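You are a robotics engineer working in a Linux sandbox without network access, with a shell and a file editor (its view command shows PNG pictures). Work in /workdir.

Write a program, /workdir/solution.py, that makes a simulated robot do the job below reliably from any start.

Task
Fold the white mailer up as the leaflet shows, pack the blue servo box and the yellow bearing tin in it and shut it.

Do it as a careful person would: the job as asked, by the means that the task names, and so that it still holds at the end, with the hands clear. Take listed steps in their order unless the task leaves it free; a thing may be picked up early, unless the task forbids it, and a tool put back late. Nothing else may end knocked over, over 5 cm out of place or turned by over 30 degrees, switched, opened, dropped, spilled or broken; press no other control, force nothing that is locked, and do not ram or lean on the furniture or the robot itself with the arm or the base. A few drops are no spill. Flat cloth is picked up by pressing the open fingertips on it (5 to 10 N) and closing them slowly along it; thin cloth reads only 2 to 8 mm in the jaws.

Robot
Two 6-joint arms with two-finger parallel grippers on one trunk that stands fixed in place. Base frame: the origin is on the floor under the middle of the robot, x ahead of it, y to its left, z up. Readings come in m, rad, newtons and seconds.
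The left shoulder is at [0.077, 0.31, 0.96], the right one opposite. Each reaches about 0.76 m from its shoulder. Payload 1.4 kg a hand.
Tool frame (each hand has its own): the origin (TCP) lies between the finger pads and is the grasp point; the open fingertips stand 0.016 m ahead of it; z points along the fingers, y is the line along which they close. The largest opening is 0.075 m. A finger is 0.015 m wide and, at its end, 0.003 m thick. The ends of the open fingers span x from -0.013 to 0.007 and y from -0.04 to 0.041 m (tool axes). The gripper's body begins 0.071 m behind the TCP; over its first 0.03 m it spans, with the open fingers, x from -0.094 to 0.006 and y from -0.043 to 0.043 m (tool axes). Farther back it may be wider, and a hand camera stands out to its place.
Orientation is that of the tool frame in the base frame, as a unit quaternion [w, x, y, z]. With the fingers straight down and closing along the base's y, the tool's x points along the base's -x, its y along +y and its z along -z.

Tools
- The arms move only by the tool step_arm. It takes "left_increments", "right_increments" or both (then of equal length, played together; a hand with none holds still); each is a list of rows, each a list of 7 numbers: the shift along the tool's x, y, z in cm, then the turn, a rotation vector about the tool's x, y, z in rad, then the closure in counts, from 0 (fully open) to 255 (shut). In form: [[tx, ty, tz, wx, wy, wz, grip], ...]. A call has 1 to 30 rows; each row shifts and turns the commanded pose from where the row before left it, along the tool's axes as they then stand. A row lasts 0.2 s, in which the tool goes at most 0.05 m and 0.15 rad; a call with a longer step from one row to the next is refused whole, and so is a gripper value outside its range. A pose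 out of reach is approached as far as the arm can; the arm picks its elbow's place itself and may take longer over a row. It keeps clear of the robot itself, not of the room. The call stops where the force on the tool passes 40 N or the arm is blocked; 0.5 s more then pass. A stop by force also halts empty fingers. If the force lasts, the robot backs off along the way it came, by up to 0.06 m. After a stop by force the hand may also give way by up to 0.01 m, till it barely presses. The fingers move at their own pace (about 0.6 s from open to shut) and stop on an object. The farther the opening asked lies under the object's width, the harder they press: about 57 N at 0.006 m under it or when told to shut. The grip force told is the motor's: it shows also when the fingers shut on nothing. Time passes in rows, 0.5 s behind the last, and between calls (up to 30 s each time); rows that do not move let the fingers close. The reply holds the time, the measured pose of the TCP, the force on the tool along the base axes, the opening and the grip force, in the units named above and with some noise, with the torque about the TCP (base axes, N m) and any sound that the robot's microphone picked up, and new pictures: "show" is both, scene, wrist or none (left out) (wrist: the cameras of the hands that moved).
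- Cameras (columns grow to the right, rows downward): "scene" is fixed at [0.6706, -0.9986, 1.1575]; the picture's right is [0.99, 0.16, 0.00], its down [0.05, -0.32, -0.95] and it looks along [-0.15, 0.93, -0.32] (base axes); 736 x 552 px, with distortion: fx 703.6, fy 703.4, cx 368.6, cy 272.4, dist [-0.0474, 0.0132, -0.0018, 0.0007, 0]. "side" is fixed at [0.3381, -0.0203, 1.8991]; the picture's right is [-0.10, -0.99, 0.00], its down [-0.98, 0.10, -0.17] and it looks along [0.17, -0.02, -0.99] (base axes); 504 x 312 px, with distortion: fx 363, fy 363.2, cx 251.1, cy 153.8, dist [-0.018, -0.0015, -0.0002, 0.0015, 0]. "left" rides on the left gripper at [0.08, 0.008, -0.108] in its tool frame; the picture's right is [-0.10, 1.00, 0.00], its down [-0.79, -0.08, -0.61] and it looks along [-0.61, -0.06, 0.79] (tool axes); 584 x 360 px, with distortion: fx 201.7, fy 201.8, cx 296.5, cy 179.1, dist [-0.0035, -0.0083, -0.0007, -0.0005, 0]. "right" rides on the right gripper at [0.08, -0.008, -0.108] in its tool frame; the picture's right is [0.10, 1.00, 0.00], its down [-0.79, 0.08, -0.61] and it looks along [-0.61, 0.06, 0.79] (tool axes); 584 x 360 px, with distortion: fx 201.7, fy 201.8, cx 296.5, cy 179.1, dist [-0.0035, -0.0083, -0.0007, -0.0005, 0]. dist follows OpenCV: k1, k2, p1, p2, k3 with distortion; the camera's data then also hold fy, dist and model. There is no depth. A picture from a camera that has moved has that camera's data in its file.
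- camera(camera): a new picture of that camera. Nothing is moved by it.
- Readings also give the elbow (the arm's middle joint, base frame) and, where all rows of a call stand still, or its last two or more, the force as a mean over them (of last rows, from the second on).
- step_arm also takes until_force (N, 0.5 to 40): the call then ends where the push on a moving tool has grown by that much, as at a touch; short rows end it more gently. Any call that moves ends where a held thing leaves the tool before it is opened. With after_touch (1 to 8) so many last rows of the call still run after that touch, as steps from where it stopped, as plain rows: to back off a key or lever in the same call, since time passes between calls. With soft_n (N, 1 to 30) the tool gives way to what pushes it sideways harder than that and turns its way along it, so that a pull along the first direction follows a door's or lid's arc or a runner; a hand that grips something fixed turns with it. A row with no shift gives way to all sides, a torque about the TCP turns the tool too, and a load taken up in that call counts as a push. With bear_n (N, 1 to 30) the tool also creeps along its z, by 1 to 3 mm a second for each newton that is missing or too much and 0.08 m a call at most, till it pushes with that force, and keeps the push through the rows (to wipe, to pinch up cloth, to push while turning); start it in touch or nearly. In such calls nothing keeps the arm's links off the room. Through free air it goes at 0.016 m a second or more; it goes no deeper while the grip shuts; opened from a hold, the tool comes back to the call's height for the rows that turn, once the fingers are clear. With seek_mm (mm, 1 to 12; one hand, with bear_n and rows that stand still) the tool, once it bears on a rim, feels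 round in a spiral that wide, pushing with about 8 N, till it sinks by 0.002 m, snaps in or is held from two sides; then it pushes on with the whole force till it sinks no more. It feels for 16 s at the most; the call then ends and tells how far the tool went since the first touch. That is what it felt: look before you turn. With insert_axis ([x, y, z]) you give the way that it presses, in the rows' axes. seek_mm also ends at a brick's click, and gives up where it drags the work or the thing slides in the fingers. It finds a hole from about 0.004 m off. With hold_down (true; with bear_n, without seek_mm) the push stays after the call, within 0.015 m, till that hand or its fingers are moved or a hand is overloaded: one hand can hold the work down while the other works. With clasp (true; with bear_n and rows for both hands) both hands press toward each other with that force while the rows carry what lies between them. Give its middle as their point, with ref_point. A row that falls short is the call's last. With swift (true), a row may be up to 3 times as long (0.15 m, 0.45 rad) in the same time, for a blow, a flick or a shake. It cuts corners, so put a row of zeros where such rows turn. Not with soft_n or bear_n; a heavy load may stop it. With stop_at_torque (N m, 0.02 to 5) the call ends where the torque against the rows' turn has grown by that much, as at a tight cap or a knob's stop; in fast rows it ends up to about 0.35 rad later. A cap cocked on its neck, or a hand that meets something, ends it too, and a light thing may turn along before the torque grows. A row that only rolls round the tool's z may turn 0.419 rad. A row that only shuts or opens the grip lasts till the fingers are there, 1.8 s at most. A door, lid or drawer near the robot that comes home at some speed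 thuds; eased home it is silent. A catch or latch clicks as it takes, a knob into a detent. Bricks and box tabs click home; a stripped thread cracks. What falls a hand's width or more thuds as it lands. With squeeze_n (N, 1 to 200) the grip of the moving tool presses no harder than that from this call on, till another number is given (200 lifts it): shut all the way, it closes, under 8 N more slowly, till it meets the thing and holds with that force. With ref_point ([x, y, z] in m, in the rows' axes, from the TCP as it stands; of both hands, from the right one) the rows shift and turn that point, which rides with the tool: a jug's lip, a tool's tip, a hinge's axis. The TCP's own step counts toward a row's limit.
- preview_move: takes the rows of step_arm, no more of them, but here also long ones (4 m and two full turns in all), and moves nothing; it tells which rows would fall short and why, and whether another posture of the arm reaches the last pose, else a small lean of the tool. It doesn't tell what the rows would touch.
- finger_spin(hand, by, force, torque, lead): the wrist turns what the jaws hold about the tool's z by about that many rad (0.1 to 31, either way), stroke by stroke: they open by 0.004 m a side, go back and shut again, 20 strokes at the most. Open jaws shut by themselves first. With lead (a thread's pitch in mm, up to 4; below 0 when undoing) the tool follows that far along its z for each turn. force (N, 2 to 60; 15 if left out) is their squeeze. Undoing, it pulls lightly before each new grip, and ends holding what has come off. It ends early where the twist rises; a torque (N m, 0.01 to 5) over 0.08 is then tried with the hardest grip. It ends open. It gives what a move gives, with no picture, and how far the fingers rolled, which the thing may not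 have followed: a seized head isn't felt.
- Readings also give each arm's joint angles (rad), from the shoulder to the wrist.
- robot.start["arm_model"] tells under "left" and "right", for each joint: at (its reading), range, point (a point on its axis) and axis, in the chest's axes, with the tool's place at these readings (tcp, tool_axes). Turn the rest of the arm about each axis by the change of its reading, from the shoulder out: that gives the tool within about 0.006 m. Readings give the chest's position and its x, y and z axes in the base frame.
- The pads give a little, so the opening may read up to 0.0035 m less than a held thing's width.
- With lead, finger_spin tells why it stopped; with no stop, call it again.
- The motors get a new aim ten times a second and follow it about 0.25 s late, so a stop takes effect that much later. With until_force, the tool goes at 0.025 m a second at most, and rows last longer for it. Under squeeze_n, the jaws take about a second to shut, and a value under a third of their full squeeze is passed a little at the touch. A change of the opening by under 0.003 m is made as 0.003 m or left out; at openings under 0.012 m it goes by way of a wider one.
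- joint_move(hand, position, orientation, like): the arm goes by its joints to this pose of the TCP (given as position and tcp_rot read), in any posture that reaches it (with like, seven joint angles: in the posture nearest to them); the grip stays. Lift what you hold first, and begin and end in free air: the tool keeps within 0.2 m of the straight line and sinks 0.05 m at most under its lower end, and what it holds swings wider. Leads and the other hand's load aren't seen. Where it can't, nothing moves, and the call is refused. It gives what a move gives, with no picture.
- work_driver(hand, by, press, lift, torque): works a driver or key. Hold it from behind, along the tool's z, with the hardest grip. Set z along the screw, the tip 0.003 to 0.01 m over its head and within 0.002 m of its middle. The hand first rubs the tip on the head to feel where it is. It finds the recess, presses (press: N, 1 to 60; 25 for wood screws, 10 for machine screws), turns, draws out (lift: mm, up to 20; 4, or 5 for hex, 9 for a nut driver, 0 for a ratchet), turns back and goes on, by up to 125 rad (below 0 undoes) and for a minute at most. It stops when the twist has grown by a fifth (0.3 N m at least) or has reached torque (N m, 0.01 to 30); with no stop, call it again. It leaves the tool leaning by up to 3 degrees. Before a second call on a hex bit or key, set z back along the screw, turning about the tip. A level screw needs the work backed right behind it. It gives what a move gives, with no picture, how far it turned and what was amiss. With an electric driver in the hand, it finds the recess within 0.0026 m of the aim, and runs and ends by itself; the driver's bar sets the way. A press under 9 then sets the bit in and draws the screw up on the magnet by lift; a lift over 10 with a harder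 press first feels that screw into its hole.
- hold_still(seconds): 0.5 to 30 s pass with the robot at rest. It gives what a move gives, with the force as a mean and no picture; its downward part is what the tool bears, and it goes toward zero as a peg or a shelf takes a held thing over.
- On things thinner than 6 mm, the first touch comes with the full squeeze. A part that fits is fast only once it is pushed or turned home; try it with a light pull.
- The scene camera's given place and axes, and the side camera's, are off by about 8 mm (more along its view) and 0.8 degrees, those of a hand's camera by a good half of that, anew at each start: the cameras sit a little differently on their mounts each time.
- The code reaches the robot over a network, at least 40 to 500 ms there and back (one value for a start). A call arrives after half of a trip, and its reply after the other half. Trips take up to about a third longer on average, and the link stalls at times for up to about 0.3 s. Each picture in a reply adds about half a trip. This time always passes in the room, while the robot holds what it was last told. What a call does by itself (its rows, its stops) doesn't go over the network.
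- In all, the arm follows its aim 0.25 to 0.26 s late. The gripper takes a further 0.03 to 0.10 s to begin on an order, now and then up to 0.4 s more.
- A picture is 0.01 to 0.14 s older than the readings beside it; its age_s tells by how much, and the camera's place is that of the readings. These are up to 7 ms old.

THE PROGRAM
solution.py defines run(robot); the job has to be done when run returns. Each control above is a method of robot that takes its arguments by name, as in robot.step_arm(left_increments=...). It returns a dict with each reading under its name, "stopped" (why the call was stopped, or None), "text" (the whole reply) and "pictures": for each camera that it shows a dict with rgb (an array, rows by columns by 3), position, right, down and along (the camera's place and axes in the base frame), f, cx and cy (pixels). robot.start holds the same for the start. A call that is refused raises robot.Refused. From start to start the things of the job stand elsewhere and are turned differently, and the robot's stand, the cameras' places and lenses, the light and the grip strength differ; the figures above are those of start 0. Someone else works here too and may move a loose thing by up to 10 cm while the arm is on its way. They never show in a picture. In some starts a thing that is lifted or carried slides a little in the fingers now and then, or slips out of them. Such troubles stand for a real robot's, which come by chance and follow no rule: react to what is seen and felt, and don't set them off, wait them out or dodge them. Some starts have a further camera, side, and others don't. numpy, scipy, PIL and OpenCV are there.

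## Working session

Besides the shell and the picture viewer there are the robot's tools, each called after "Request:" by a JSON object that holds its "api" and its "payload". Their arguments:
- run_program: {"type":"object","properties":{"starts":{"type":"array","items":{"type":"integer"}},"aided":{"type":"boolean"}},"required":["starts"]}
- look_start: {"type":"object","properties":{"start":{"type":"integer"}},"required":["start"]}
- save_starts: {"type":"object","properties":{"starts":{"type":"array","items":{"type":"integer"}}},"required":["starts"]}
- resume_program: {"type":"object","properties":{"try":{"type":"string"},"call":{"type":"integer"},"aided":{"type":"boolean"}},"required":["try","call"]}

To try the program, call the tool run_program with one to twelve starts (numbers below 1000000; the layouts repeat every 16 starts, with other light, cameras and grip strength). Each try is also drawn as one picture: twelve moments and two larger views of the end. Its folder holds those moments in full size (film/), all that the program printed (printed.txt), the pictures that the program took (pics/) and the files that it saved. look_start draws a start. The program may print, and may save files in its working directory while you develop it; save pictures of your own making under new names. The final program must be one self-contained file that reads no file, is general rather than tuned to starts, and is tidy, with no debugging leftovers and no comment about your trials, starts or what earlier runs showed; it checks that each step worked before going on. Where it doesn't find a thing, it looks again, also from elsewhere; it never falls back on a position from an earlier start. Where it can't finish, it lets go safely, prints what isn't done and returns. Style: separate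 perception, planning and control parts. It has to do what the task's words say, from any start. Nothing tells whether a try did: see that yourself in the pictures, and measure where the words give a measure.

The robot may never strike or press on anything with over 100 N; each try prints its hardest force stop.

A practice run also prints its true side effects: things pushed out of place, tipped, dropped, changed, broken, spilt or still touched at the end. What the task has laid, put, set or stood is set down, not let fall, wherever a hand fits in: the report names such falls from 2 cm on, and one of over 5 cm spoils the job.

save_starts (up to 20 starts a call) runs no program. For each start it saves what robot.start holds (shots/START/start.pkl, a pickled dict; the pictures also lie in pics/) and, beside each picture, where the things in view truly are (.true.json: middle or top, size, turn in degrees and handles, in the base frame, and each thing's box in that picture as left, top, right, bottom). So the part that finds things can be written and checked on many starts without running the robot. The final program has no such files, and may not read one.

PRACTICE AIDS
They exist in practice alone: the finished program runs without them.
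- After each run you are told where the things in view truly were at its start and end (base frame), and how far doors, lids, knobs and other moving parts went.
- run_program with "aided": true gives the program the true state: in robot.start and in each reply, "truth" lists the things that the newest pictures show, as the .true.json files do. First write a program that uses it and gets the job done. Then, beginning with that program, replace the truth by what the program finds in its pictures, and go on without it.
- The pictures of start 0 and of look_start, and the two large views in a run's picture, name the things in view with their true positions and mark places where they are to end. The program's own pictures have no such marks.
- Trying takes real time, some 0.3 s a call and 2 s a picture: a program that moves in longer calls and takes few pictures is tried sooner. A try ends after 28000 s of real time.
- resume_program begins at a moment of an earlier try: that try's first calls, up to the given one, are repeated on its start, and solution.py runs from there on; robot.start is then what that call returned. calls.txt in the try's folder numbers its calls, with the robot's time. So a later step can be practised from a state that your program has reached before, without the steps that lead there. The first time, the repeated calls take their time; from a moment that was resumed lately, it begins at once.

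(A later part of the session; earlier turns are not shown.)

Request:
{"api": "run_program", "payload": {"starts": [17,18,19,20,21,22,24,27], "aided": true}}

```text
start 17: the program ran to its end; ended at 1136 s after 330 calls; force stops 0; side effects: none; picture: runs/117_start17/film.png
truly, at the start (base frame, m): white mailer middle [0.379, -0.068, 0.741], turned -93.0 degrees; blue servo box middle [0.455, 0.297, 0.75], turned -53.0 degrees; white mailer inside top [0.383, -0.068, 0.743], turned -93.0 degrees; yellow bearing tin middle [0.441, -0.378, 0.748], turned 55.0 degrees; white mailer left front ear middle [0.301, 0.056, 0.741], turned to -0.0 degrees (shut 90.0, open 0.0); white mailer left wall top middle [0.387, 0.093, 0.741], turned to 0.0 degrees (shut 90.0, open 0.0); white mailer left outer wall middle [0.386, 0.06, 0.741], turned to -0.0 degrees (shut 90.0, open 0.0); white mailer left inner wall middle [0.389, 0.125, 0.741], turned to 0.0 degrees (shut 90.0, open 0.0); white mailer front wall middle [0.293, -0.063, 0.741], turned to 0.0 degrees (shut 90.0, open 0.0); white mailer left back ear middle [0.47, 0.047, 0.741], turned to 0.0 degrees (shut 90.0, open 0.0); white mailer right front ear middle [0.287, -0.183, 0.741], turned to -0.0 degrees (shut 90.0, open 0.0); white mailer right outer wall middle [0.371, -0.196, 0.741], turned to -0.0 degrees (shut 90.0, open 0.0); white mailer right wall top middle [0.37, -0.229, 0.741], turned to 0.0 degrees (shut 90.0, open 0.0); white mailer right inner wall middle [0.368, -0.261, 0.741], turned to 0.0 degrees (shut 90.0, open 0.0); white mailer back wall middle [0.465, -0.073, 0.741], turned to -0.0 degrees (shut 90.0, open 0.0); white mailer right back ear middle [0.456, -0.192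, 0.741], turned to 0.0 degrees (shut 90.0, open 0.0)
truly, at the end (base frame, m): white mailer middle [0.419, 0.0, 0.741], turned -87.0 degrees; white mailer left wall top middle [0.413, 0.095, 0.801], turned to 80.6 degrees (shut 90.0, open 0.0); white mailer right wall top middle [0.424, -0.095, 0.801], turned to 85.5 degrees (shut 90.0, open 0.0); white mailer left outer wall middle [0.413, 0.099, 0.771], turned to 89.6 degrees (shut 90.0, open 0.0); white mailer right outer wall middle [0.424, -0.098, 0.771], turned to 89.5 degrees (shut 90.0, open 0.0); white mailer left inner wall middle [0.413, 0.092, 0.773], turned to 98.6 degrees (shut 90.0, open 0.0); white mailer right inner wall middle [0.424, -0.091, 0.772], turned to 93.8 degrees (shut 90.0, open 0.0); white mailer lid middle [0.419, 0.0, 0.798], turned to 91.2 degrees (shut 90.0, open 0.0); white mailer front wall middle [0.362, -0.003, 0.771], turned to 89.2 degrees (shut 90.0, open 0.0); white mailer tuck flap middle [0.365, -0.003, 0.77], turned to 88.3 degrees (shut 90.0, open 0.0); white mailer back wall middle [0.474, 0.004, 0.771], turned to 91.2 degrees (shut 90.0, open 0.0)
truly, parts that move: white mailer left front ear turns from 90 (shut) to 0 (open) degrees: -0 at the start, -20.3 to 92.1 on the way, 89.5 at the end; white mailer left wall top turns from 90 (shut) to 0 (open) degrees: 0 at the start, 0 to 80.8 on the way, 80.6 at the end; white mailer left outer wall turns from 90 (shut) to 0 (open) degrees: -0 at the start, -0.1 to 90.7 on the way, 89.6 at the end; white mailer left inner wall turns from 90 (shut) to 0 (open) degrees: 0 at the start, -0.2 to 110.2 on the way, 98.6 at the end; white mailer front wall turns from 90 (shut) to 0 (open) degrees: 0 at the start, 0 to 142.3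 on the way, 89.2 at the end; white mailer left back ear turns from 90 (shut) to 0 (open) degrees: 0 at the start, -18.6 to 92.3 on the way, 89.5 at the end; white mailer right front ear turns from 90 (shut) to 0 (open) degrees: -0 at the start, -20.3 to 89.9 on the way, 89.5 at the end; white mailer right outer wall turns from 90 (shut) to 0 (open) degrees: -0 at the start, -0.1 to 90.4 on the way, 89.5 at the end

start 18: the program ran to its end; ended at 1065 s after 304 calls; force stops 1, the hardest at 40 N; side effects: none; picture: runs/117_start18/film.png
truly, at the start (base frame, m): white mailer middle [0.41, 0.05, 0.741], turned -77.0 degrees; blue servo box middle [0.467, 0.336, 0.75], turned -33.0 degrees; white mailer inside top [0.414, 0.051, 0.743], turned -77.0 degrees; yellow bearing tin middle [0.488, -0.346, 0.748], turned 44.0 degrees; white mailer right front ear middle [0.354, -0.086, 0.741], turned to -0.0 degrees (shut 90.0, open 0.0); white mailer right outer wall middle [0.438, -0.075, 0.741], turned to -0.0 degrees (shut 90.0, open 0.0); white mailer right wall top middle [0.445, -0.107, 0.741], turned to 0.0 degrees (shut 90.0, open 0.0); white mailer front wall middle [0.326, 0.031, 0.741], turned to 0.0 degrees (shut 90.0, open 0.0); white mailer right inner wall middle [0.453, -0.138, 0.741], turned to 0.0 degrees (shut 90.0, open 0.0); white mailer right back ear middle [0.519, -0.048, 0.741], turned to 0.0 degrees (shut 90.0, open 0.0); white mailer back wall middle [0.494, 0.069, 0.741], turned to -0.0 degrees (shut 90.0, open 0.0); white mailer left front ear middle [0.301, 0.148, 0.741], turned to -0.0 degrees (shut 90.0, open 0.0); white mailer left outer wall middle [0.381, 0.175, 0.741], turned to -0.0 degrees (shut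 90.0, open 0.0); white mailer right lid wing middle [0.601, -0.018, 0.741], turned to 0.0 degrees (shut 90.0, open 0.0); white mailer left inner wall middle [0.367, 0.238, 0.741], turned to 0.0 degrees (shut 90.0, open 0.0); white mailer left wall top middle [0.374, 0.207, 0.741], turned to 0.0 degrees (shut 90.0, open 0.0)
truly, at the end (base frame, m): white mailer middle [0.435, 0.004, 0.741], turned -94.0 degrees; blue servo box middle [0.473, 0.424, 0.75], turned 18.0 degrees; white mailer inside top [0.439, 0.004, 0.743], turned -94.0 degrees; yellow bearing tin middle [0.472, -0.409, 0.748], turned 27.0 degrees; white mailer right inner wall middle [0.426, -0.134, 0.814], turned to 17.0 degrees (shut 90.0, open 0.0); white mailer left inner wall middle [0.446, 0.159, 0.79], turned to 35.4 degrees (shut 90.0, open 0.0); white mailer right wall top middle [0.425, -0.14, 0.782], turned to 46.8 degrees (shut 90.0, open 0.0); white mailer left wall top middle [0.446, 0.161, 0.758], turned to 48.8 degrees (shut 90.0, open 0.0); white mailer right lid wing middle [0.509, -0.11, 0.854], turned to 0.1 degrees (shut 90.0, open 0.0); white mailer left lid wing middle [0.519, 0.107, 0.855], turned to 12.1 degrees (shut 90.0, open 0.0); white mailer right outer wall middle [0.427, -0.117, 0.76], turned to 39.3 degrees (shut 90.0, open 0.0); white mailer right front ear middle [0.389, -0.091, 0.775], turned to 84.1 degrees (shut 90.0, open 0.0); white mailer left front ear middle [0.402, 0.105, 0.775], turned to 82.5 degrees (shut 90.0, open 0.0); white mailer left outer wall middle [0.444, 0.131, 0.748], turned to 13.0 degrees (shut 90.0, open 0.0); white mailer right back ear middle [0.467, -0.096, 0.774], turned to 83.3 degrees (shut 90.0, open 0.0); white mailer left back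 ear middle [0.48, 0.098, 0.774], turned to 85.0 degrees (shut 90.0, open 0.0)
truly, parts that move: white mailer right front ear turns from 90 (shut) to 0 (open) degrees: -0 at the start, -22.4 to 84.2 on the way, 84.1 at the end; white mailer right outer wall turns from 90 (shut) to 0 (open) degrees: -0 at the start, -0.1 to 70.9 on the way, 39.3 at the end; white mailer right wall top turns from 90 (shut) to 0 (open) degrees: 0 at the start, 0 to 70.4 on the way, 46.8 at the end; white mailer front wall turns from 90 (shut) to 0 (open) degrees: 0 at the start, 0 to 143.1 on the way, 74.6 at the end; white mailer right inner wall turns from 90 (shut) to 0 (open) degrees: 0 at the start, -0.2 to 49.5 on the way, 17 at the end; white mailer right back ear turns from 90 (shut) to 0 (open) degrees: 0 at the start, -20.6 to 84 on the way, 83.3 at the end; white mailer back wall turns from 90 (shut) to 0 (open) degrees: -0 at the start, -0.1 to 145.7 on the way, 77.5 at the end; white mailer left front ear turns from 90 (shut) to 0 (open) degrees: -0 at the start, -22.4 to 88.7 on the way, 82.5 at the end

start 19: the program ran to its end; ended at 1460 s after 398 calls; force stops 1, the hardest at 40 N; side effects: parcel tin on the floor; picture: runs/117_start19/film.png
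truly, at the start (base frame, m): white mailer middle [0.394, -0.128, 0.741], turned 23.0 degrees; blue servo box middle [0.42, 0.22, 0.75], turned -29.0 degrees; white mailer inside top [0.393, -0.125, 0.743], turned 23.0 degrees; yellow bearing tin middle [0.482, -0.361, 0.748], turned 75.0 degrees; white mailer lid middle [0.327, 0.028, 0.741], turned to -0.0 degrees (shut 90.0, open 0.0); white mailer left lid wing middle [0.227, -0.014, 0.741], turned to 0.0 degrees (shut 90.0, open 0.0); white mailer tuck flap middle [0.295, 0.102, 0.741], turned to -0.0 degrees (shut 90.0, open 0.0); white mailer back wall middle [0.36, -0.049, 0.741], turned to -0.0 degrees (shut 90.0, open 0.0); white mailer left back ear middle [0.251, -0.098, 0.741], turned to 0.0 degrees (shut 90.0, open 0.0); white mailer right lid wing middle [0.427, 0.072, 0.741], turned to 0.0 degrees (shut 90.0, open 0.0); white mailer right back ear middle [0.471, -0.003, 0.741], turned to 0.0 degrees (shut 90.0, open 0.0); white mailer left outer wall middle [0.277, -0.179, 0.741], turned to -0.0 degrees (shut 90.0, open 0.0); white mailer left wall top middle [0.247, -0.192, 0.741], turned to -0.0 degrees (shut 90.0, open 0.0); white mailer left inner wall middle [0.217, -0.205, 0.741], turned to -0.0 degrees (shut 90.0, open 0.0); white mailer right outer wall middle [0.512, -0.078, 0.741], turned to -0.0 degrees (shut 90.0, open 0.0); white mailer left front ear middle [0.318, -0.254, 0.741], turned to -0.0 degrees (shut 90.0, open 0.0)
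truly, at the end (base frame, m): white mailer middle [0.211, 0.011, 0.123], turned -93.0 degrees; white mailer inside top [0.21, 0.011, 0.119], turned -93.0 degrees; mailer leaflet middle [0.796, -0.168, 0.873], turned -90.0 degrees
truly, parts that move: white mailer lid turns from 90 (shut) to 0 (open) degrees: -0 at the start, -1.1 to 5.2 on the way, 1.8 at the end; white mailer left lid wing turns from 90 (shut) to 0 (open) degrees: 0 at the start, 0 to 27.7 on the way, 14 at the end; white mailer tuck flap turns from 90 (shut) to 0 (open) degrees: -0 at the start, -1.2 to 36.3 on the way, 35.6 at the end; white mailer back wall turns from 90 (shut) to 0 (open) degrees: -0 at the start, -0.2 to 146.2 on the way, 91.2 at the end; white mailer left back ear turns from 90 (shut) to 0 (open) degrees: 0 at the start, -21.8 to 90 on the way, 89.5 at the end; white mailer right lid wing turns from 90 (shut) to 0 (open) degrees: 0 at the start, 0 to 20.5 on the way, 10.3 at the end; white mailer right back ear turns from 90 (shut) to 0 (open) degrees: 0 at the start, -21.8 to 90 on the way, 89.5 at the end; white mailer left outer wall turns from 90 (shut) to 0 (open) degrees: -0 at the start, -0.2 to 90.4 on the way, 89.6 at the end

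start 20: the program ran to its end; ended at 1338 s after 386 calls; force stops 0; side effects: none; picture: runs/117_start20/film.png
truly, at the start (base frame, m): white mailer middle [0.366, -0.091, 0.741], turned -116.0 degrees; blue servo box middle [0.496, 0.329, 0.75], turned 176.0 degrees; white mailer inside top [0.369, -0.093, 0.743], turned -116.0 degrees; yellow bearing tin middle [0.397, -0.339, 0.748], turned -10.0 degrees; white mailer left front ear middle [0.341, 0.054, 0.741], turned to -0.0 degrees (shut 90.0, open 0.0); white mailer left wall top middle [0.436, 0.054, 0.741], turned to 0.0 degrees (shut 90.0, open 0.0); white mailer left outer wall middle [0.421, 0.024, 0.741], turned to -0.0 degrees (shut 90.0, open 0.0); white mailer left inner wall middle [0.45, 0.083, 0.741], turned to 0.0 degrees (shut 90.0, open 0.0); white mailer front wall middle [0.288, -0.054, 0.741], turned to 0.0 degrees (shut 90.0, open 0.0); white mailer left back ear middle [0.494, -0.02, 0.741], turned to 0.0 degrees (shut 90.0, open 0.0); white mailer back wall middle [0.443, -0.128, 0.741], turned to -0.0 degrees (shut 90.0, open 0.0); white mailer right front ear middle [0.237, -0.162, 0.741], turned to -0.0 degrees (shut 90.0, open 0.0); white mailer right inner wall middle [0.282, -0.265, 0.741], turned to 0.0 degrees (shut 90.0, open 0.0); white mailer left lid wing middle [0.567, -0.067, 0.741], turned to 0.0 degrees (shut 90.0, open 0.0); white mailer right outer wall middle [0.31, -0.206, 0.741], turned to -0.0 degrees (shut 90.0, open 0.0); white mailer right wall top middle [0.296, -0.236, 0.741], turned to 0.0 degrees (shut 90.0, open 0.0)
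truly, at the end (base frame, m): white mailer left wall top middle [0.404, 0.078, 0.801], turned to 81.1 degrees (shut 90.0, open 0.0); white mailer right wall top middle [0.413, -0.112, 0.801], turned to 86.4 degrees (shut 90.0, open 0.0); white mailer left outer wall middle [0.403, 0.082, 0.771], turned to 89.6 degrees (shut 90.0, open 0.0); white mailer left inner wall middle [0.404, 0.075, 0.773], turned to 98.1 degrees (shut 90.0, open 0.0); white mailer right outer wall middle [0.413, -0.115, 0.771], turned to 89.5 degrees (shut 90.0, open 0.0); white mailer right inner wall middle [0.413, -0.108, 0.772], turned to 92.9 degrees (shut 90.0, open 0.0); white mailer lid middle [0.409, -0.017, 0.798], turned to 91.2 degrees (shut 90.0, open 0.0); white mailer front wall middle [0.351, -0.019, 0.771], turned to 89.2 degrees (shut 90.0, open 0.0); white mailer tuck flap middle [0.354, -0.019, 0.77], turned to 88.4 degrees (shut 90.0, open 0.0)
truly, parts that move: white mailer left front ear turns from 90 (shut) to 0 (open) degrees: -0 at the start, -14.2 to 92 on the way, 89.5 at the end; white mailer left wall top turns from 90 (shut) to 0 (open) degrees: 0 at the start, 0 to 81.3 on the way, 81.1 at the end; white mailer left outer wall turns from 90 (shut) to 0 (open) degrees: -0 at the start, -0.2 to 90.4 on the way, 89.6 at the end; white mailer left inner wall turns from 90 (shut) to 0 (open) degrees: 0 at the start, 0 to 111.2 on the way, 98.1 at the end; white mailer front wall turns from 90 (shut) to 0 (open) degrees: 0 at the start, 0 to 139.7 on the way, 89.2 at the end; white mailer left back ear turns from 90 (shut) to 0 (open) degrees: 0 at the start, -23.1 to 90.7 on the way, 89.5 at the end; white mailer back wall turns from 90 (shut) to 0 (open) degrees: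 -0 at the start, -0.1 to 146.8 on the way, 91.2 at the end; white mailer right front ear turns from 90 (shut) to 0 (open) degrees: -0 at the start, -14.2 to 89.8 on the way, 89.5 at the end

start 21: the program ran to its end; ended at 1171 s after 341 calls; force stops 1, the hardest at 40 N; side effects: none; picture: runs/117_start21/film.png
truly, at the start (base frame, m): white mailer middle [0.458, -0.053, 0.741], turned -25.0 degrees; blue servo box middle [0.44, 0.354, 0.75], turned 57.0 degrees; white mailer inside top [0.46, -0.05, 0.743], turned -25.0 degrees; yellow bearing tin middle [0.436, -0.272, 0.748], turned -144.0 degrees; white mailer front wall middle [0.422, -0.131, 0.741], turned to 0.0 degrees (shut 90.0, open 0.0); white mailer left front ear middle [0.314, -0.08, 0.741], turned to -0.0 degrees (shut 90.0, open 0.0); white mailer left inner wall middle [0.283, 0.028, 0.741], turned to 0.0 degrees (shut 90.0, open 0.0); white mailer left wall top middle [0.312, 0.014, 0.741], turned to 0.0 degrees (shut 90.0, open 0.0); white mailer left outer wall middle [0.342, 0.0, 0.741], turned to -0.0 degrees (shut 90.0, open 0.0); white mailer right front ear middle [0.531, -0.181, 0.741], turned to -0.0 degrees (shut 90.0, open 0.0); white mailer left back ear middle [0.385, 0.074, 0.741], turned to 0.0 degrees (shut 90.0, open 0.0); white mailer left lid wing middle [0.431, 0.148, 0.741], turned to 0.0 degrees (shut 90.0, open 0.0); white mailer right outer wall middle [0.574, -0.107, 0.741], turned to -0.0 degrees (shut 90.0, open 0.0); white mailer back wall middle [0.494, 0.025, 0.741], turned to -0.0 degrees (shut 90.0, open 0.0); white mailer right wall top middle [0.604, -0.121, 0.741], turned to 0.0 degrees (shut 90.0, open 0.0); white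 mailer right inner wall middle [0.633, -0.135, 0.741], turned to 0.0 degrees (shut 90.0, open 0.0)
truly, at the end (base frame, m): white mailer middle [0.405, -0.005, 0.741], turned -87.0 degrees; white mailer left wall top middle [0.399, 0.09, 0.801], turned to 79.7 degrees (shut 90.0, open 0.0); white mailer right wall top middle [0.41, -0.1, 0.801], turned to 86.8 degrees (shut 90.0, open 0.0); white mailer left outer wall middle [0.399, 0.093, 0.771], turned to 89.6 degrees (shut 90.0, open 0.0); white mailer right outer wall middle [0.41, -0.104, 0.771], turned to 89.5 degrees (shut 90.0, open 0.0); white mailer left inner wall middle [0.4, 0.086, 0.773], turned to 99.5 degrees (shut 90.0, open 0.0); white mailer right inner wall middle [0.41, -0.097, 0.772], turned to 92.5 degrees (shut 90.0, open 0.0); white mailer right lid wing middle [0.41, -0.087, 0.777], turned to 103.0 degrees (shut 90.0, open 0.0); white mailer lid middle [0.405, -0.005, 0.798], turned to 91.2 degrees (shut 90.0, open 0.0); white mailer front wall middle [0.348, -0.009, 0.771], turned to 89.2 degrees (shut 90.0, open 0.0); white mailer tuck flap middle [0.351, -0.008, 0.77], turned to 88.4 degrees (shut 90.0, open 0.0); white mailer back wall middle [0.461, -0.002, 0.771], turned to 91.2 degrees (shut 90.0, open 0.0)
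truly, parts that move: white mailer front wall turns from 90 (shut) to 0 (open) degrees: 0 at the start, 0 to 139.3 on the way, 89.2 at the end; white mailer left front ear turns from 90 (shut) to 0 (open) degrees: -0 at the start, -13.7 to 91.1 on the way, 89.5 at the end; white mailer left inner wall turns from 90 (shut) to 0 (open) degrees: 0 at the start, 0 to 110.4 on the way, 99.5 at the end; white mailer left wall top turns from 90 (shut) to 0 (open) degrees: 0 at the start, -0.5 to 80.1 on the way, 79.7 at the end; white mailer left outer wall turns from 90 (shut) to 0 (open) degrees: -0 at the start, -0.1 to 90.4 on the way, 89.6 at the end; white mailer right front ear turns from 90 (shut) to 0 (open) degrees: -0 at the start, -13.7 to 90 on the way, 89.5 at the end; white mailer left back ear turns from 90 (shut) to 0 (open) degrees: 0 at the start, -23.4 to 90.2 on the way, 89.5 at the end; white mailer left lid wing turns from 90 (shut) to 0 (open) degrees: 0 at the start, 0 to 172 on the way, 103.3 at the end

start 22: the program ran to its end; ended at 978 s after 284 calls; force stops 1, the hardest at 40 N; side effects: parcel is still touched; picture: runs/117_start22/film.png
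truly, at the start (base frame, m): white mailer middle [0.469, -0.124, 0.741], turned -41.0 degrees; blue servo box middle [0.477, 0.207, 0.75], turned -158.0 degrees; white mailer inside top [0.471, -0.121, 0.743], turned -41.0 degrees; yellow bearing tin middle [0.441, -0.332, 0.748], turned -179.0 degrees; white mailer front wall middle [0.413, -0.189, 0.741], turned to 0.0 degrees (shut 90.0, open 0.0); white mailer left front ear middle [0.323, -0.11, 0.741], turned to -0.0 degrees (shut 90.0, open 0.0); white mailer right front ear middle [0.504, -0.266, 0.741], turned to -0.0 degrees (shut 90.0, open 0.0); white mailer left outer wall middle [0.372, -0.04, 0.741], turned to -0.0 degrees (shut 90.0, open 0.0); white mailer left wall top middle [0.347, -0.019, 0.741], turned to 0.0 degrees (shut 90.0, open 0.0); white mailer left inner wall middle [0.322, 0.002, 0.741], turned to 0.0 degrees (shut 90.0, open 0.0); white mailer right outer wall middle [0.566, -0.207, 0.741], turned to -0.0 degrees (shut 90.0, open 0.0); white mailer back wall middle [0.525, -0.058, 0.741], turned to -0.0 degrees (shut 90.0, open 0.0); white mailer right wall top middle [0.591, -0.229, 0.741], turned to 0.0 degrees (shut 90.0, open 0.0); white mailer left back ear middle [0.433, 0.019, 0.741], turned to 0.0 degrees (shut 90.0, open 0.0); white mailer right inner wall middle [0.615, -0.25, 0.741], turned to 0.0 degrees (shut 90.0, open 0.0); white mailer right back ear middle [0.615, -0.138, 0.741], turned to 0.0 degrees (shut 90.0, open 0.0)
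truly, at the end (base frame, m): white mailer middle [0.413, 0.019, 0.741], turned -89.0 degrees; blue servo box middle [0.466, 0.426, 0.75], turned -162.0 degrees; white mailer inside top [0.417, 0.019, 0.743], turned -89.0 degrees; yellow bearing tin middle [0.427, -0.405, 0.748], turned 162.0 degrees; white mailer left front ear middle [0.37, 0.117, 0.776], turned to 83.1 degrees (shut 90.0, open 0.0); white mailer left back ear middle [0.453, 0.119, 0.776], turned to 79.7 degrees (shut 90.0, open 0.0); white mailer front wall middle [0.348, 0.018, 0.769], turned to 72.4 degrees (shut 90.0, open 0.0); white mailer left outer wall middle [0.411, 0.147, 0.742], turned to 0.4 degrees (shut 90.0, open 0.0); white mailer back wall middle [0.479, 0.02, 0.77], turned to 71.9 degrees (shut 90.0, open 0.0); white mailer left wall top middle [0.41, 0.18, 0.742], turned to 0.4 degrees (shut 90.0, open 0.0); white mailer right inner wall middle [0.416, -0.149, 0.784], turned to 25.6 degrees (shut 90.0, open 0.0); white mailer lid middle [0.504, 0.021, 0.85], turned to 0.7 degrees (shut 90.0, open 0.0); white mailer left inner wall middle [0.41, 0.207, 0.759], turned to 35.6 degrees (shut 90.0, open 0.0); white mailer left lid wing middle [0.499, 0.129, 0.852], turned to 10.0 degrees (shut 90.0, open 0.0); white mailer right wall top middle [0.416, -0.14, 0.753], turned to 41.5 degrees (shut 90.0, open 0.0); white mailer right lid wing middle [0.506, -0.088, 0.851], turned to 0.2 degrees (shut 90.0, open 0.0)
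truly, parts that move: white mailer front wall turns from 90 (shut) to 0 (open) degrees: 0 at the start, 0 to 134.2 on the way, 72.4 at the end; white mailer left front ear turns from 90 (shut) to 0 (open) degrees: -0 at the start, -5.3 to 83.5 on the way, 83.1 at the end; white mailer right front ear turns from 90 (shut) to 0 (open) degrees: -0 at the start, -5.3 to 93 on the way, 82.4 at the end; white mailer left outer wall turns from 90 (shut) to 0 (open) degrees: -0 at the start, -0.1 to 7.8 on the way, 0.4 at the end; white mailer left wall top turns from 90 (shut) to 0 (open) degrees: 0 at the start, -1.5 to 4.6 on the way, 0.4 at the end; white mailer left inner wall turns from 90 (shut) to 0 (open) degrees: 0 at the start, -0.1 to 66.9 on the way, 35.6 at the end; white mailer right outer wall turns from 90 (shut) to 0 (open) degrees: -0 at the start, -0.1 to 50.8 on the way, 8.7 at the end; white mailer back wall turns from 90 (shut) to 0 (open) degrees: -0 at the start, -0.1 to 147.2 on the way, 71.9 at the end

start 24: the program ran to its end; ended at 1150 s after 311 calls; force stops 0; side effects: none; picture: runs/117_start24/film.png
truly, at the start (base frame, m): white mailer middle [0.4, -0.18, 0.741], turned -121.0 degrees; blue servo box middle [0.332, 0.249, 0.75], turned 61.0 degrees; white mailer inside top [0.403, -0.182, 0.743], turned -121.0 degrees; yellow bearing tin middle [0.332, -0.467, 0.748], turned 70.0 degrees; white mailer right front ear middle [0.266, -0.239, 0.741], turned to -0.0 degrees (shut 90.0, open 0.0); white mailer right wall top middle [0.317, -0.318, 0.741], turned to 0.0 degrees (shut 90.0, open 0.0); white mailer right inner wall middle [0.301, -0.345, 0.741], turned to 0.0 degrees (shut 90.0, open 0.0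); white mailer right outer wall middle [0.334, -0.29, 0.741], turned to -0.0 degrees (shut 90.0, open 0.0); white mailer right back ear middle [0.411, -0.326, 0.741], turned to 0.0 degrees (shut 90.0, open 0.0); white mailer front wall middle [0.326, -0.136, 0.741], turned to 0.0 degrees (shut 90.0, open 0.0); white mailer back wall middle [0.474, -0.224, 0.741], turned to -0.0 degrees (shut 90.0, open 0.0); white mailer right lid wing middle [0.491, -0.361, 0.741], turned to 0.0 degrees (shut 90.0, open 0.0); white mailer lid middle [0.546, -0.267, 0.741], turned to -0.0 degrees (shut 90.0, open 0.0); white mailer left front ear middle [0.389, -0.033, 0.741], turned to -0.0 degrees (shut 90.0, open 0.0); white mailer left outer wall middle [0.466, -0.07, 0.741], turned to -0.0 degrees (shut 90.0, open 0.0); white mailer left back ear middle [0.534, -0.121, 0.741], turned to 0.0 degrees (shut 90.0, open 0.0)
truly, at the end (base frame, m): white mailer middle [0.417, 0.004, 0.741], turned -86.0 degrees; white mailer left wall top middle [0.411, 0.099, 0.801], turned to 80.6 degrees (shut 90.0, open 0.0); white mailer right wall top middle [0.423, -0.091, 0.801], turned to 88.6 degrees (shut 90.0, open 0.0); white mailer left outer wall middle [0.411, 0.102, 0.771], turned to 89.6 degrees (shut 90.0, open 0.0); white mailer right outer wall middle [0.423, -0.095, 0.771], turned to 89.5 degrees (shut 90.0, open 0.0); white mailer left inner wall middle [0.411, 0.095, 0.773], turned to 98.7 degrees (shut 90.0, open 0.0); white mailer right inner wall middle [0.423, -0.088, 0.772], turned to 90.7 degrees (shut 90.0, open 0.0); white mailer right lid wing middle [0.423, -0.078, 0.777], turned to 103.0 degrees (shut 90.0, open 0.0); white mailer lid middle [0.417, 0.004, 0.798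], turned to 91.2 degrees (shut 90.0, open 0.0); white mailer front wall middle [0.36, 0.0, 0.771], turned to 89.2 degrees (shut 90.0, open 0.0); mailer leaflet middle [0.775, -0.125, 0.873], turned -87.0 degrees
truly, parts that move: white mailer right front ear turns from 90 (shut) to 0 (open) degrees: -0 at the start, -20.8 to 90 on the way, 89.5 at the end; white mailer right wall top turns from 90 (shut) to 0 (open) degrees: 0 at the start, -0.6 to 99 on the way, 88.6 at the end; white mailer right inner wall turns from 90 (shut) to 0 (open) degrees: 0 at the start, 0 to 110.1 on the way, 90.7 at the end; white mailer right outer wall turns from 90 (shut) to 0 (open) degrees: -0 at the start, -0.1 to 90.4 on the way, 89.5 at the end; white mailer right back ear turns from 90 (shut) to 0 (open) degrees: 0 at the start, -21.6 to 90 on the way, 89.5 at the end; white mailer front wall turns from 90 (shut) to 0 (open) degrees: 0 at the start, 0 to 142.3 on the way, 89.2 at the end; white mailer back wall turns from 90 (shut) to 0 (open) degrees: -0 at the start, -0 to 146.1 on the way, 91.2 at the end; white mailer right lid wing turns from 90 (shut) to 0 (open) degrees: 0 at the start, 0 to 172 on the way, 103 at the end

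start 27: the program did not end by itself; ended at 272 s after 108 calls; force stops 0; side effects: none; picture: runs/117_start27/film.png
truly, at the start (base frame, m): white mailer middle [0.434, -0.181, 0.741], turned -91.0 degrees; blue servo box middle [0.511, 0.228, 0.75], turned -123.0 degrees; white mailer inside top [0.438, -0.181, 0.743], turned -91.0 degrees; yellow bearing tin middle [0.492, -0.456, 0.748], turned 34.0 degrees; white mailer right front ear middle [0.347, -0.3, 0.741], turned to -0.0 degrees (shut 90.0, open 0.0); white mailer right inner wall middle [0.431, -0.374, 0.741], turned to 0.0 degrees (shut 90.0, open 0.0); white mailer right wall top middle [0.432, -0.342, 0.741], turned to 0.0 degrees (shut 90.0, open 0.0); white mailer right outer wall middle [0.432, -0.309, 0.741], turned to -0.0 degrees (shut 90.0, open 0.0)
truly, at the end (base frame, m): white mailer middle [0.396, -0.002, 0.742], turned -90.0 degrees; blue servo box middle [0.502, 0.418, 0.75], turned -165.0 degrees; white mailer inside top [0.4, -0.002, 0.743], turned -90.0 degrees; yellow bearing tin middle [0.492, -0.456, 0.748], turned 34.0 degrees; white mailer right inner wall middle [0.396, -0.192, 0.753], turned to 23.8 degrees (shut 90.0, open 0.0); white mailer left inner wall middle [0.395, 0.189, 0.753], turned to 24.0 degrees (shut 90.0, open 0.0); white mailer right wall top middle [0.396, -0.162, 0.742], turned to 0.0 degrees (shut 90.0, open 0.0); white mailer left wall top middle [0.395, 0.159, 0.742], turned to -0.3 degrees (shut 90.0, open 0.0); white mailer right outer wall middle [0.396, -0.13, 0.742], turned to 0.0 degrees (shut 90.0, open 0.0); white mailer left outer wall middle [0.395, 0.126, 0.742], turned to 0.0 degrees (shut 90.0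, open 0.0); white mailer right front ear middle [0.311, -0.122, 0.742], turned to 0.1 degrees (shut 90.0, open 0.0); white mailer left front ear middle [0.311, 0.118, 0.742], turned to 0.1 degrees (shut 90.0, open 0.0); white mailer right back ear middle [0.48, -0.121, 0.742], turned to 0.1 degrees (shut 90.0, open 0.0); white mailer left back ear middle [0.48, 0.118, 0.742], turned to 0.1 degrees (shut 90.0, open 0.0); white mailer front wall middle [0.31, -0.002, 0.742], turned to 0.1 degrees (shut 90.0, open 0.0); white mailer right lid wing middle [0.567, -0.11, 0.742], turned to 0.1 degrees (shut 90.0, open 0.0)
truly, parts that move: white mailer right front ear turns from 90 (shut) to 0 (open) degrees: -0 at the start, -0 to 0.1 on the way, 0.1 at the end; white mailer right inner wall turns from 90 (shut) to 0 (open) degrees: 0 at the start, 0 to 49.9 on the way, 23.8 at the end; white mailer right wall top turns from 90 (shut) to 0 (open) degrees: 0 at the start, 0 to 1.8 on the way, 0 at the end; white mailer right outer wall turns from 90 (shut) to 0 (open) degrees: -0 at the start, -0.1 to -0 on the way, 0 at the end; white mailer front wall turns from 90 (shut) to 0 (open) degrees: 0 at the start, 0 to 0.1 on the way, 0.1 at the end; white mailer right back ear turns from 90 (shut) to 0 (open) degrees: 0 at the start, 0 to 0.1 on the way, 0.1 at the end; white mailer back wall turns from 90 (shut) to 0 (open) degrees: -0 at the start, -0 to -0 on the way, -0 at the end; white mailer left front ear turns from 90 (shut) to 0 (open) degrees: -0 at the start, -0 to 0.1 on the way, 0.1 at the end
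```

```bash
cd /workdir/dev; ./sm 117 e
```

```text
## 117_start27 survey@47(0) [moving blue servo box aside: blue servo box is not in jaws.] prepare@92(2)
## 117_start24 survey@47(0) prepare@82(2) score@99(2) tip@121(2) {[12] BW:132>86} walls@161(4) ears@182(2) sides@225(6) left@244(1) right@260(1) pack@282(2) {[33] TF:88>108 LLW:103>132} shut@311(3) 
   END FW=89 BW=91 L=91 TF=88 LFE=90 LBE=90 LLW=103 LOW=90 LWT=81 LIW=99 RFE=90 RBE=90 RLW=103 ROW=90 RWT=89 RIW=91 @417,4,-86 calls 311 real 1791 from 23:46:12
## 117_start22 survey@47(0) [moving blue servo box aside: blue servo box is not in jaws.] prepare@102(2) score@143(5) tip@186(4) {[21] BW:132>84} walls@226(4) ears@247(2) {[28] RWT:54>43 RIW:34>47} [folding right outer wall: stopped in row 22 (left hand): 40 N.] {[29] RWT:54>43 RIW:34>46} 
   <run_path>.Unfinished: folding the right outer wall 
   END FW=72 BW=72 LFE=83 LBE=80 LLW=10 LIW=36 RFE=82 RBE=84 ROW=9 RWT=42 RIW=26 @413,19,-89 calls 284 real 1487 from 23:46:09
## 117_start17 survey@47(0) prepare@92(2) score@109(2) tip@131(2) walls@171(4) ears@193(2) sides@236(6) left@255(1) right@271(1) pack@300(2) {[36] TF:88>108} shut@330(3) 
   END FW=89 BW=91 L=91 TF=88 LFE=90 LBE=90 LLW=103 LOW=90 LWT=81 LIW=99 RFE=90 RBE=90 RLW=103 ROW=90 RWT=86 RIW=94 @419,0,-87 calls 330 real 1824 from 23:44:40
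## 117_start20 survey@47(0) prepare@92(2) score@109(2) tip@131(2) {[14] BW:133>85} walls@171(4) ears@198(3) sides@277(10) left@298(1) right@323(2) [packing blue servo box: stopped in row 8 (left hand): held thing left tool; comm] pack@357(3) shut@386(3) 
   END FW=89 BW=91 L=91 TF=88 LFE=90 LBE=90 LLW=103 LOW=90 LWT=81 LIW=98 RFE=90 RBE=90 RLW=103 ROW=90 RWT=86 RIW=93 @408,-17,-87 calls 386 real 2122 from 23:44:42
## 117_start21 survey@47(0) [sliding mailer into reach: stopped in row 24 (left hand): 40 N.] [sliding mailer into reach: left hand was held back.] prepare@108(4) score@125(2) tip@147(2) {[16] BW:134>86} walls@178(3) ears@200(2) sides@243(6) left@264(1) right@289(2) pack@312(2) {[35] TF:36>78} {[36] TF:36>79 LLW:172>152} {[37] TF:88>106 LLW:103>87} shut@341(3) 
   END FW=89 BW=91 L=91 TF=88 LFE=90 LBE=90 LLW=103 LOW=90 LWT=80 LIW=100 RFE=90 RBE=90 RLW=103 ROW=90 RWT=87 RIW=92 @405,-5,-87 calls 341 real 1792 from 23:46:05
## 117_start18 survey@47(0) prepare@92(2) score@117(3) tip@150(3) {[16] BW:132>84} walls@190(4) [folding right ears: stopped in row 17 (right hand): 40 N.] ears@226(4) [folding left outer wall: left hand was held back.] [folding left outer wall: left hand was held back.] [folding left outer wall: left hand was held back.] 
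   <run_path>.Unfinished: folding the left outer wall 
   END FW=75 BW=78 LFE=82 LBE=85 LLW=12 LOW=13 LWT=49 LIW=35 RFE=84 RBE=83 ROW=39 RWT=47 RIW=17 @435,4,-94 calls 304 real 1633 from 23:46:07
## 117_start19 survey@47(0) [sliding mailer into reach: left hand was held back.] [sliding mailer into reach: stopped in row 26 (left hand): 40 N.] [sliding mailer into reach: left hand was held back.] prepare@134(7) score@151(2) tip@173(2) walls@213(4) ears@234(2) sides@277(6) left@296(1) right@312(1) pack@341(2) {[40] RLW:10>44} {[41] FW:90>73 LLW:14>172 RLW:10>141 place-1,16,-0.9} [shutting lid: a pose was out of reach.] {[42] FW:90>73 L:2>17 TF:36>90 LLW:14>34 RLW:10>141 T:115>0 place-136,-16,-19.6} {[43] FW:90>75 L:2>14 TF:36>-9 LLW:14>33 RLW:10>141 T:115>1 place-115,13,2.0 42s} {[44] FW:90>73 L:2>88 TF:36>89 LLW:14>100 RLW:10>141 T:115>0 place-135,-36,-8.2} {[45] FW:90>73 L:2>15 TF:36>98 LLW:14>93 RLW:10>140 T:115>0 place-112,4,-8.2} 
   <run_path>.Unfinished: finding the mailer again 
   END FW=90 BW=91 TF=36 LFE=90 LBE=90 LLW=14 LOW=90 LWT=81 LIW=98 RFE=90 RBE=90 RLW=10 ROW=90 RWT=87 RIW=92 @211,11,-93 tilt 115 calls 398 real 2383 from 23:44:45
```

```bash
cd /workdir/dev; ./seg 117_start19 pack END 170 | head -24; ./seg 117_start22 ears END 150; ./seg 117_start18 ears END 150 | tail -32; tail -3 ../runs/117_start27/printed.txt; dmesg 2>/dev/null | tail -3; cat /sys/fs/cgroup/memory.events /sys/fs/cgroup/memory.max /sys/fs/cgroup/memory.peak 2>/dev/null
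```

```text
## 117_start19
 342 hold l[-62 59 122] w2/50 F3 LLW=3 @381,15,-86
 345 crease_tuck r[176 40 199] w30/0 F5 TF=36 @382,15,-86
LOOK 349 [39] q0.27 TF=36 @393,6,-88
 351 hold r[50 77 118] w0/11 F2 RLW=14 @373,18,-88
 353 hold l[-37 90 122] w0/39 F5 BW=91 LLW=14 RLW=10 @353,8,-79
 354 release r[179 63 136] w18/0 F2 @322,10,-94
LOOK 358 [40] q0.26 RLW=44 @332,2,-96 ERR RLW:10>44
 359 hold l[-54 82 124] w0/38 F2 @305,6,-86
 361 hold r[47 98 118] w0/0 F2 @285,19,-96
 363 hold l[-35 97 124] w0/0 F4 @279,18,-93
 364 release r[177 90 139] w21/0 F2 @267,17,-100
LOOK 368 [41] q0.20 FW=73 LLW=172 RLW=141 @292,10,-103 ERR FW:90>73 LLW:14>172 RLW:10>141 place-1,16,-0.9
 370 close r[56 60 132] w34/0 F1 L=3 @266,17,-101 tilt 6
 371 release l[-199 79 143] w12/0 F5 @260,18,-96 tilt 6
 #372 right hand out of reach, row 29 (row 29: the arm would meet the robot's body; short by 0.004 m and 0.052 rad) heard: thud, thud, thud
 #373 right hand out of reach, row 1 (row 1: the arm would meet the robot's body; short by 0.011 m and 0.14 rad)
 373 close r[42 33 82] w34/0 F2 @211,12,-93 tilt 115
While shutting the lid: a pose was out of reach.
 374 back_off l[-248 138 227] w20/0 F3 tilt 115
 375 back_off r[99 10 146] w54/0 F1 @211,11,-93 tilt 115
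LOOK 380 [42] q-0.05 L=17 TF=90 LLW=34 @135,150,-114 ERR FW:90>73 L:2>17 TF:36>90 LLW:14>34 RLW:10>141 T:115>0 place-136,-16,-19.6
 381 other_pictures l[-132 114 160] w0/0 F2 r[99 96 161] w0/4 F1 @211,11,-93 tilt 115
LOOK 386 [43] q-0.08 L=14 TF=-9 LLW=33 @162,127,-93 ERR FW:90>75 L:2>14 TF:36>-9 LLW:14>33 RLW:10>141 T:115>1 place-115,13,2.0 42s
## 117_start22
 249 lift r[224 -20 89] w11/0 F2 ROW=25 @407,9,-90
LOOK 253 [26] q0.38 ROW=26 @405,-1,-91
 255 crease r[160 -36 5] w4/24 F10 ROW=-0 RWT=41 @407,9,-90
 257 crease r[166 -45 105] w36/0 F3 ROW=10 RWT=48 RIW=30
LOOK 261 [27] q0.38 ROW=10 RWT=43 @405,-1,-91
 263 stand_up r[196 -50 96] w67/0 F1 RBE=93 RWT=54 RIW=34 @409,12,-89
LOOK 267 [28] q0.33 RIW=47 @409,3,-91 ERR RWT:54>43 RIW:34>47
 #269 row 22 (left hand): the force on the tool passed its limit at 40 N 
 269 stand_up r[134 -18 39] w62/0 F2 ROW=15 @412,17,-89
While folding the right outer wall: row 22 (left hand): the force on the tool passed its limit at 40 N.
 270 back_off r[161 -47 133] w75/0 F3 @412,20,-89
 271 back_off l[-66 -28 100] w0/42 F4 @412,19,-89
LOOK 276 [29] q0.45 ROW=16 @411,10,-90 ERR RWT:54>43 RIW:34>46
 277 hold l[-39 2 10] w0/42 F24 @412,19,-89
 280 stand_up r[188 -43 98] w68/0 F5 ROW=9 RWT=41 RIW=26 @413,19,-89
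LOOK 284 [30] q0.37 ROW=10 RIW=23 @412,9,-90
LOOK 246 [25] q0.34 ROW=45 @420,-0,-94
 247 release l[-193 -27 138] w0/41 F3 @432,4,-93
 248 hold r[34 8 10] w0/30 F21
 250 lift l[-227 -25 79] w11/0 F3 LOW=20
LOOK 254 [26] q0.40 LOW=21 @420,-1,-94
 256 crease l[-161 -43 6] w4/22 F15 LOW=-0 LWT=12 LIW=67 @432,4,-93
 258 crease l[-166 -51 97] w35/0 F3 LOW=13 LWT=18 LIW=38
LOOK 262 [27] q0.39 LOW=13 LWT=21 @420,-1,-94
 264 crease l[-161 -45 6] w4/22 F15 LOW=-0 LWT=34 LIW=44 @432,4,-93
 266 crease l[-167 -49 97] w35/0 F4 LOW=8 LIW=38
LOOK 270 [28] q0.39 LWT=38 @420,0,-94
 272 crease l[-158 -44 6] w3/23 F14 LOW=-0 LWT=57 LIW=20 @432,5,-93
 274 crease l[-168 -50 97] w35/0 F4 LOW=7 LWT=49 LIW=29
LOOK 278 [29] q0.38 @420,0,-94
 279 stand_up l[-128 -25 43] w57/3 F13 LFE=86 LOW=21 LWT=77 LIW=52 @433,4,-94
While folding the left outer wall: the left hand was held back.
 280 back_off l[-165 -58 122] w75/0 F2 LFE=82 LWT=49 LIW=35
 281 back_off r[77 -25 101] w0/31 F3 LOW=13
LOOK 286 [30] q0.36 LOW=13 LIW=44 RIW=19 @421,-1,-94
 287 hold r[37 4 9] w0/31 F23 @434,5,-93
 288 stand_up l[-129 -26 42] w55/3 F11 LFE=89 LBE=89 LOW=22 LWT=79 LIW=53 @434,4,-94
While folding the left outer wall: the left hand was held back.
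 289 back_off l[-165 -59 123] w74/0 F3 LFE=77 LWT=49 LIW=36
 290 back_off r[73 -25 101] w0/31 F5 @435,4,-94
LOOK 295 [31] q0.38 LFE=77 @422,-1,-94
 296 hold r[34 7 10] w0/30 F21 @435,4,-94
 297 stand_up l[-127 -25 46] w56/2 F13 LFE=87 LOW=26 LWT=76 LIW=50
While folding the left outer wall: the left hand was held back.
 298 back_off l[-167 -58 128] w75/0 F3 LFE=82 LWT=49 LIW=35
 299 back_off r[76 -24 102] w0/30 F3
LOOK 304 [32] q0.38 @423,-1,-95
 in achieve
```

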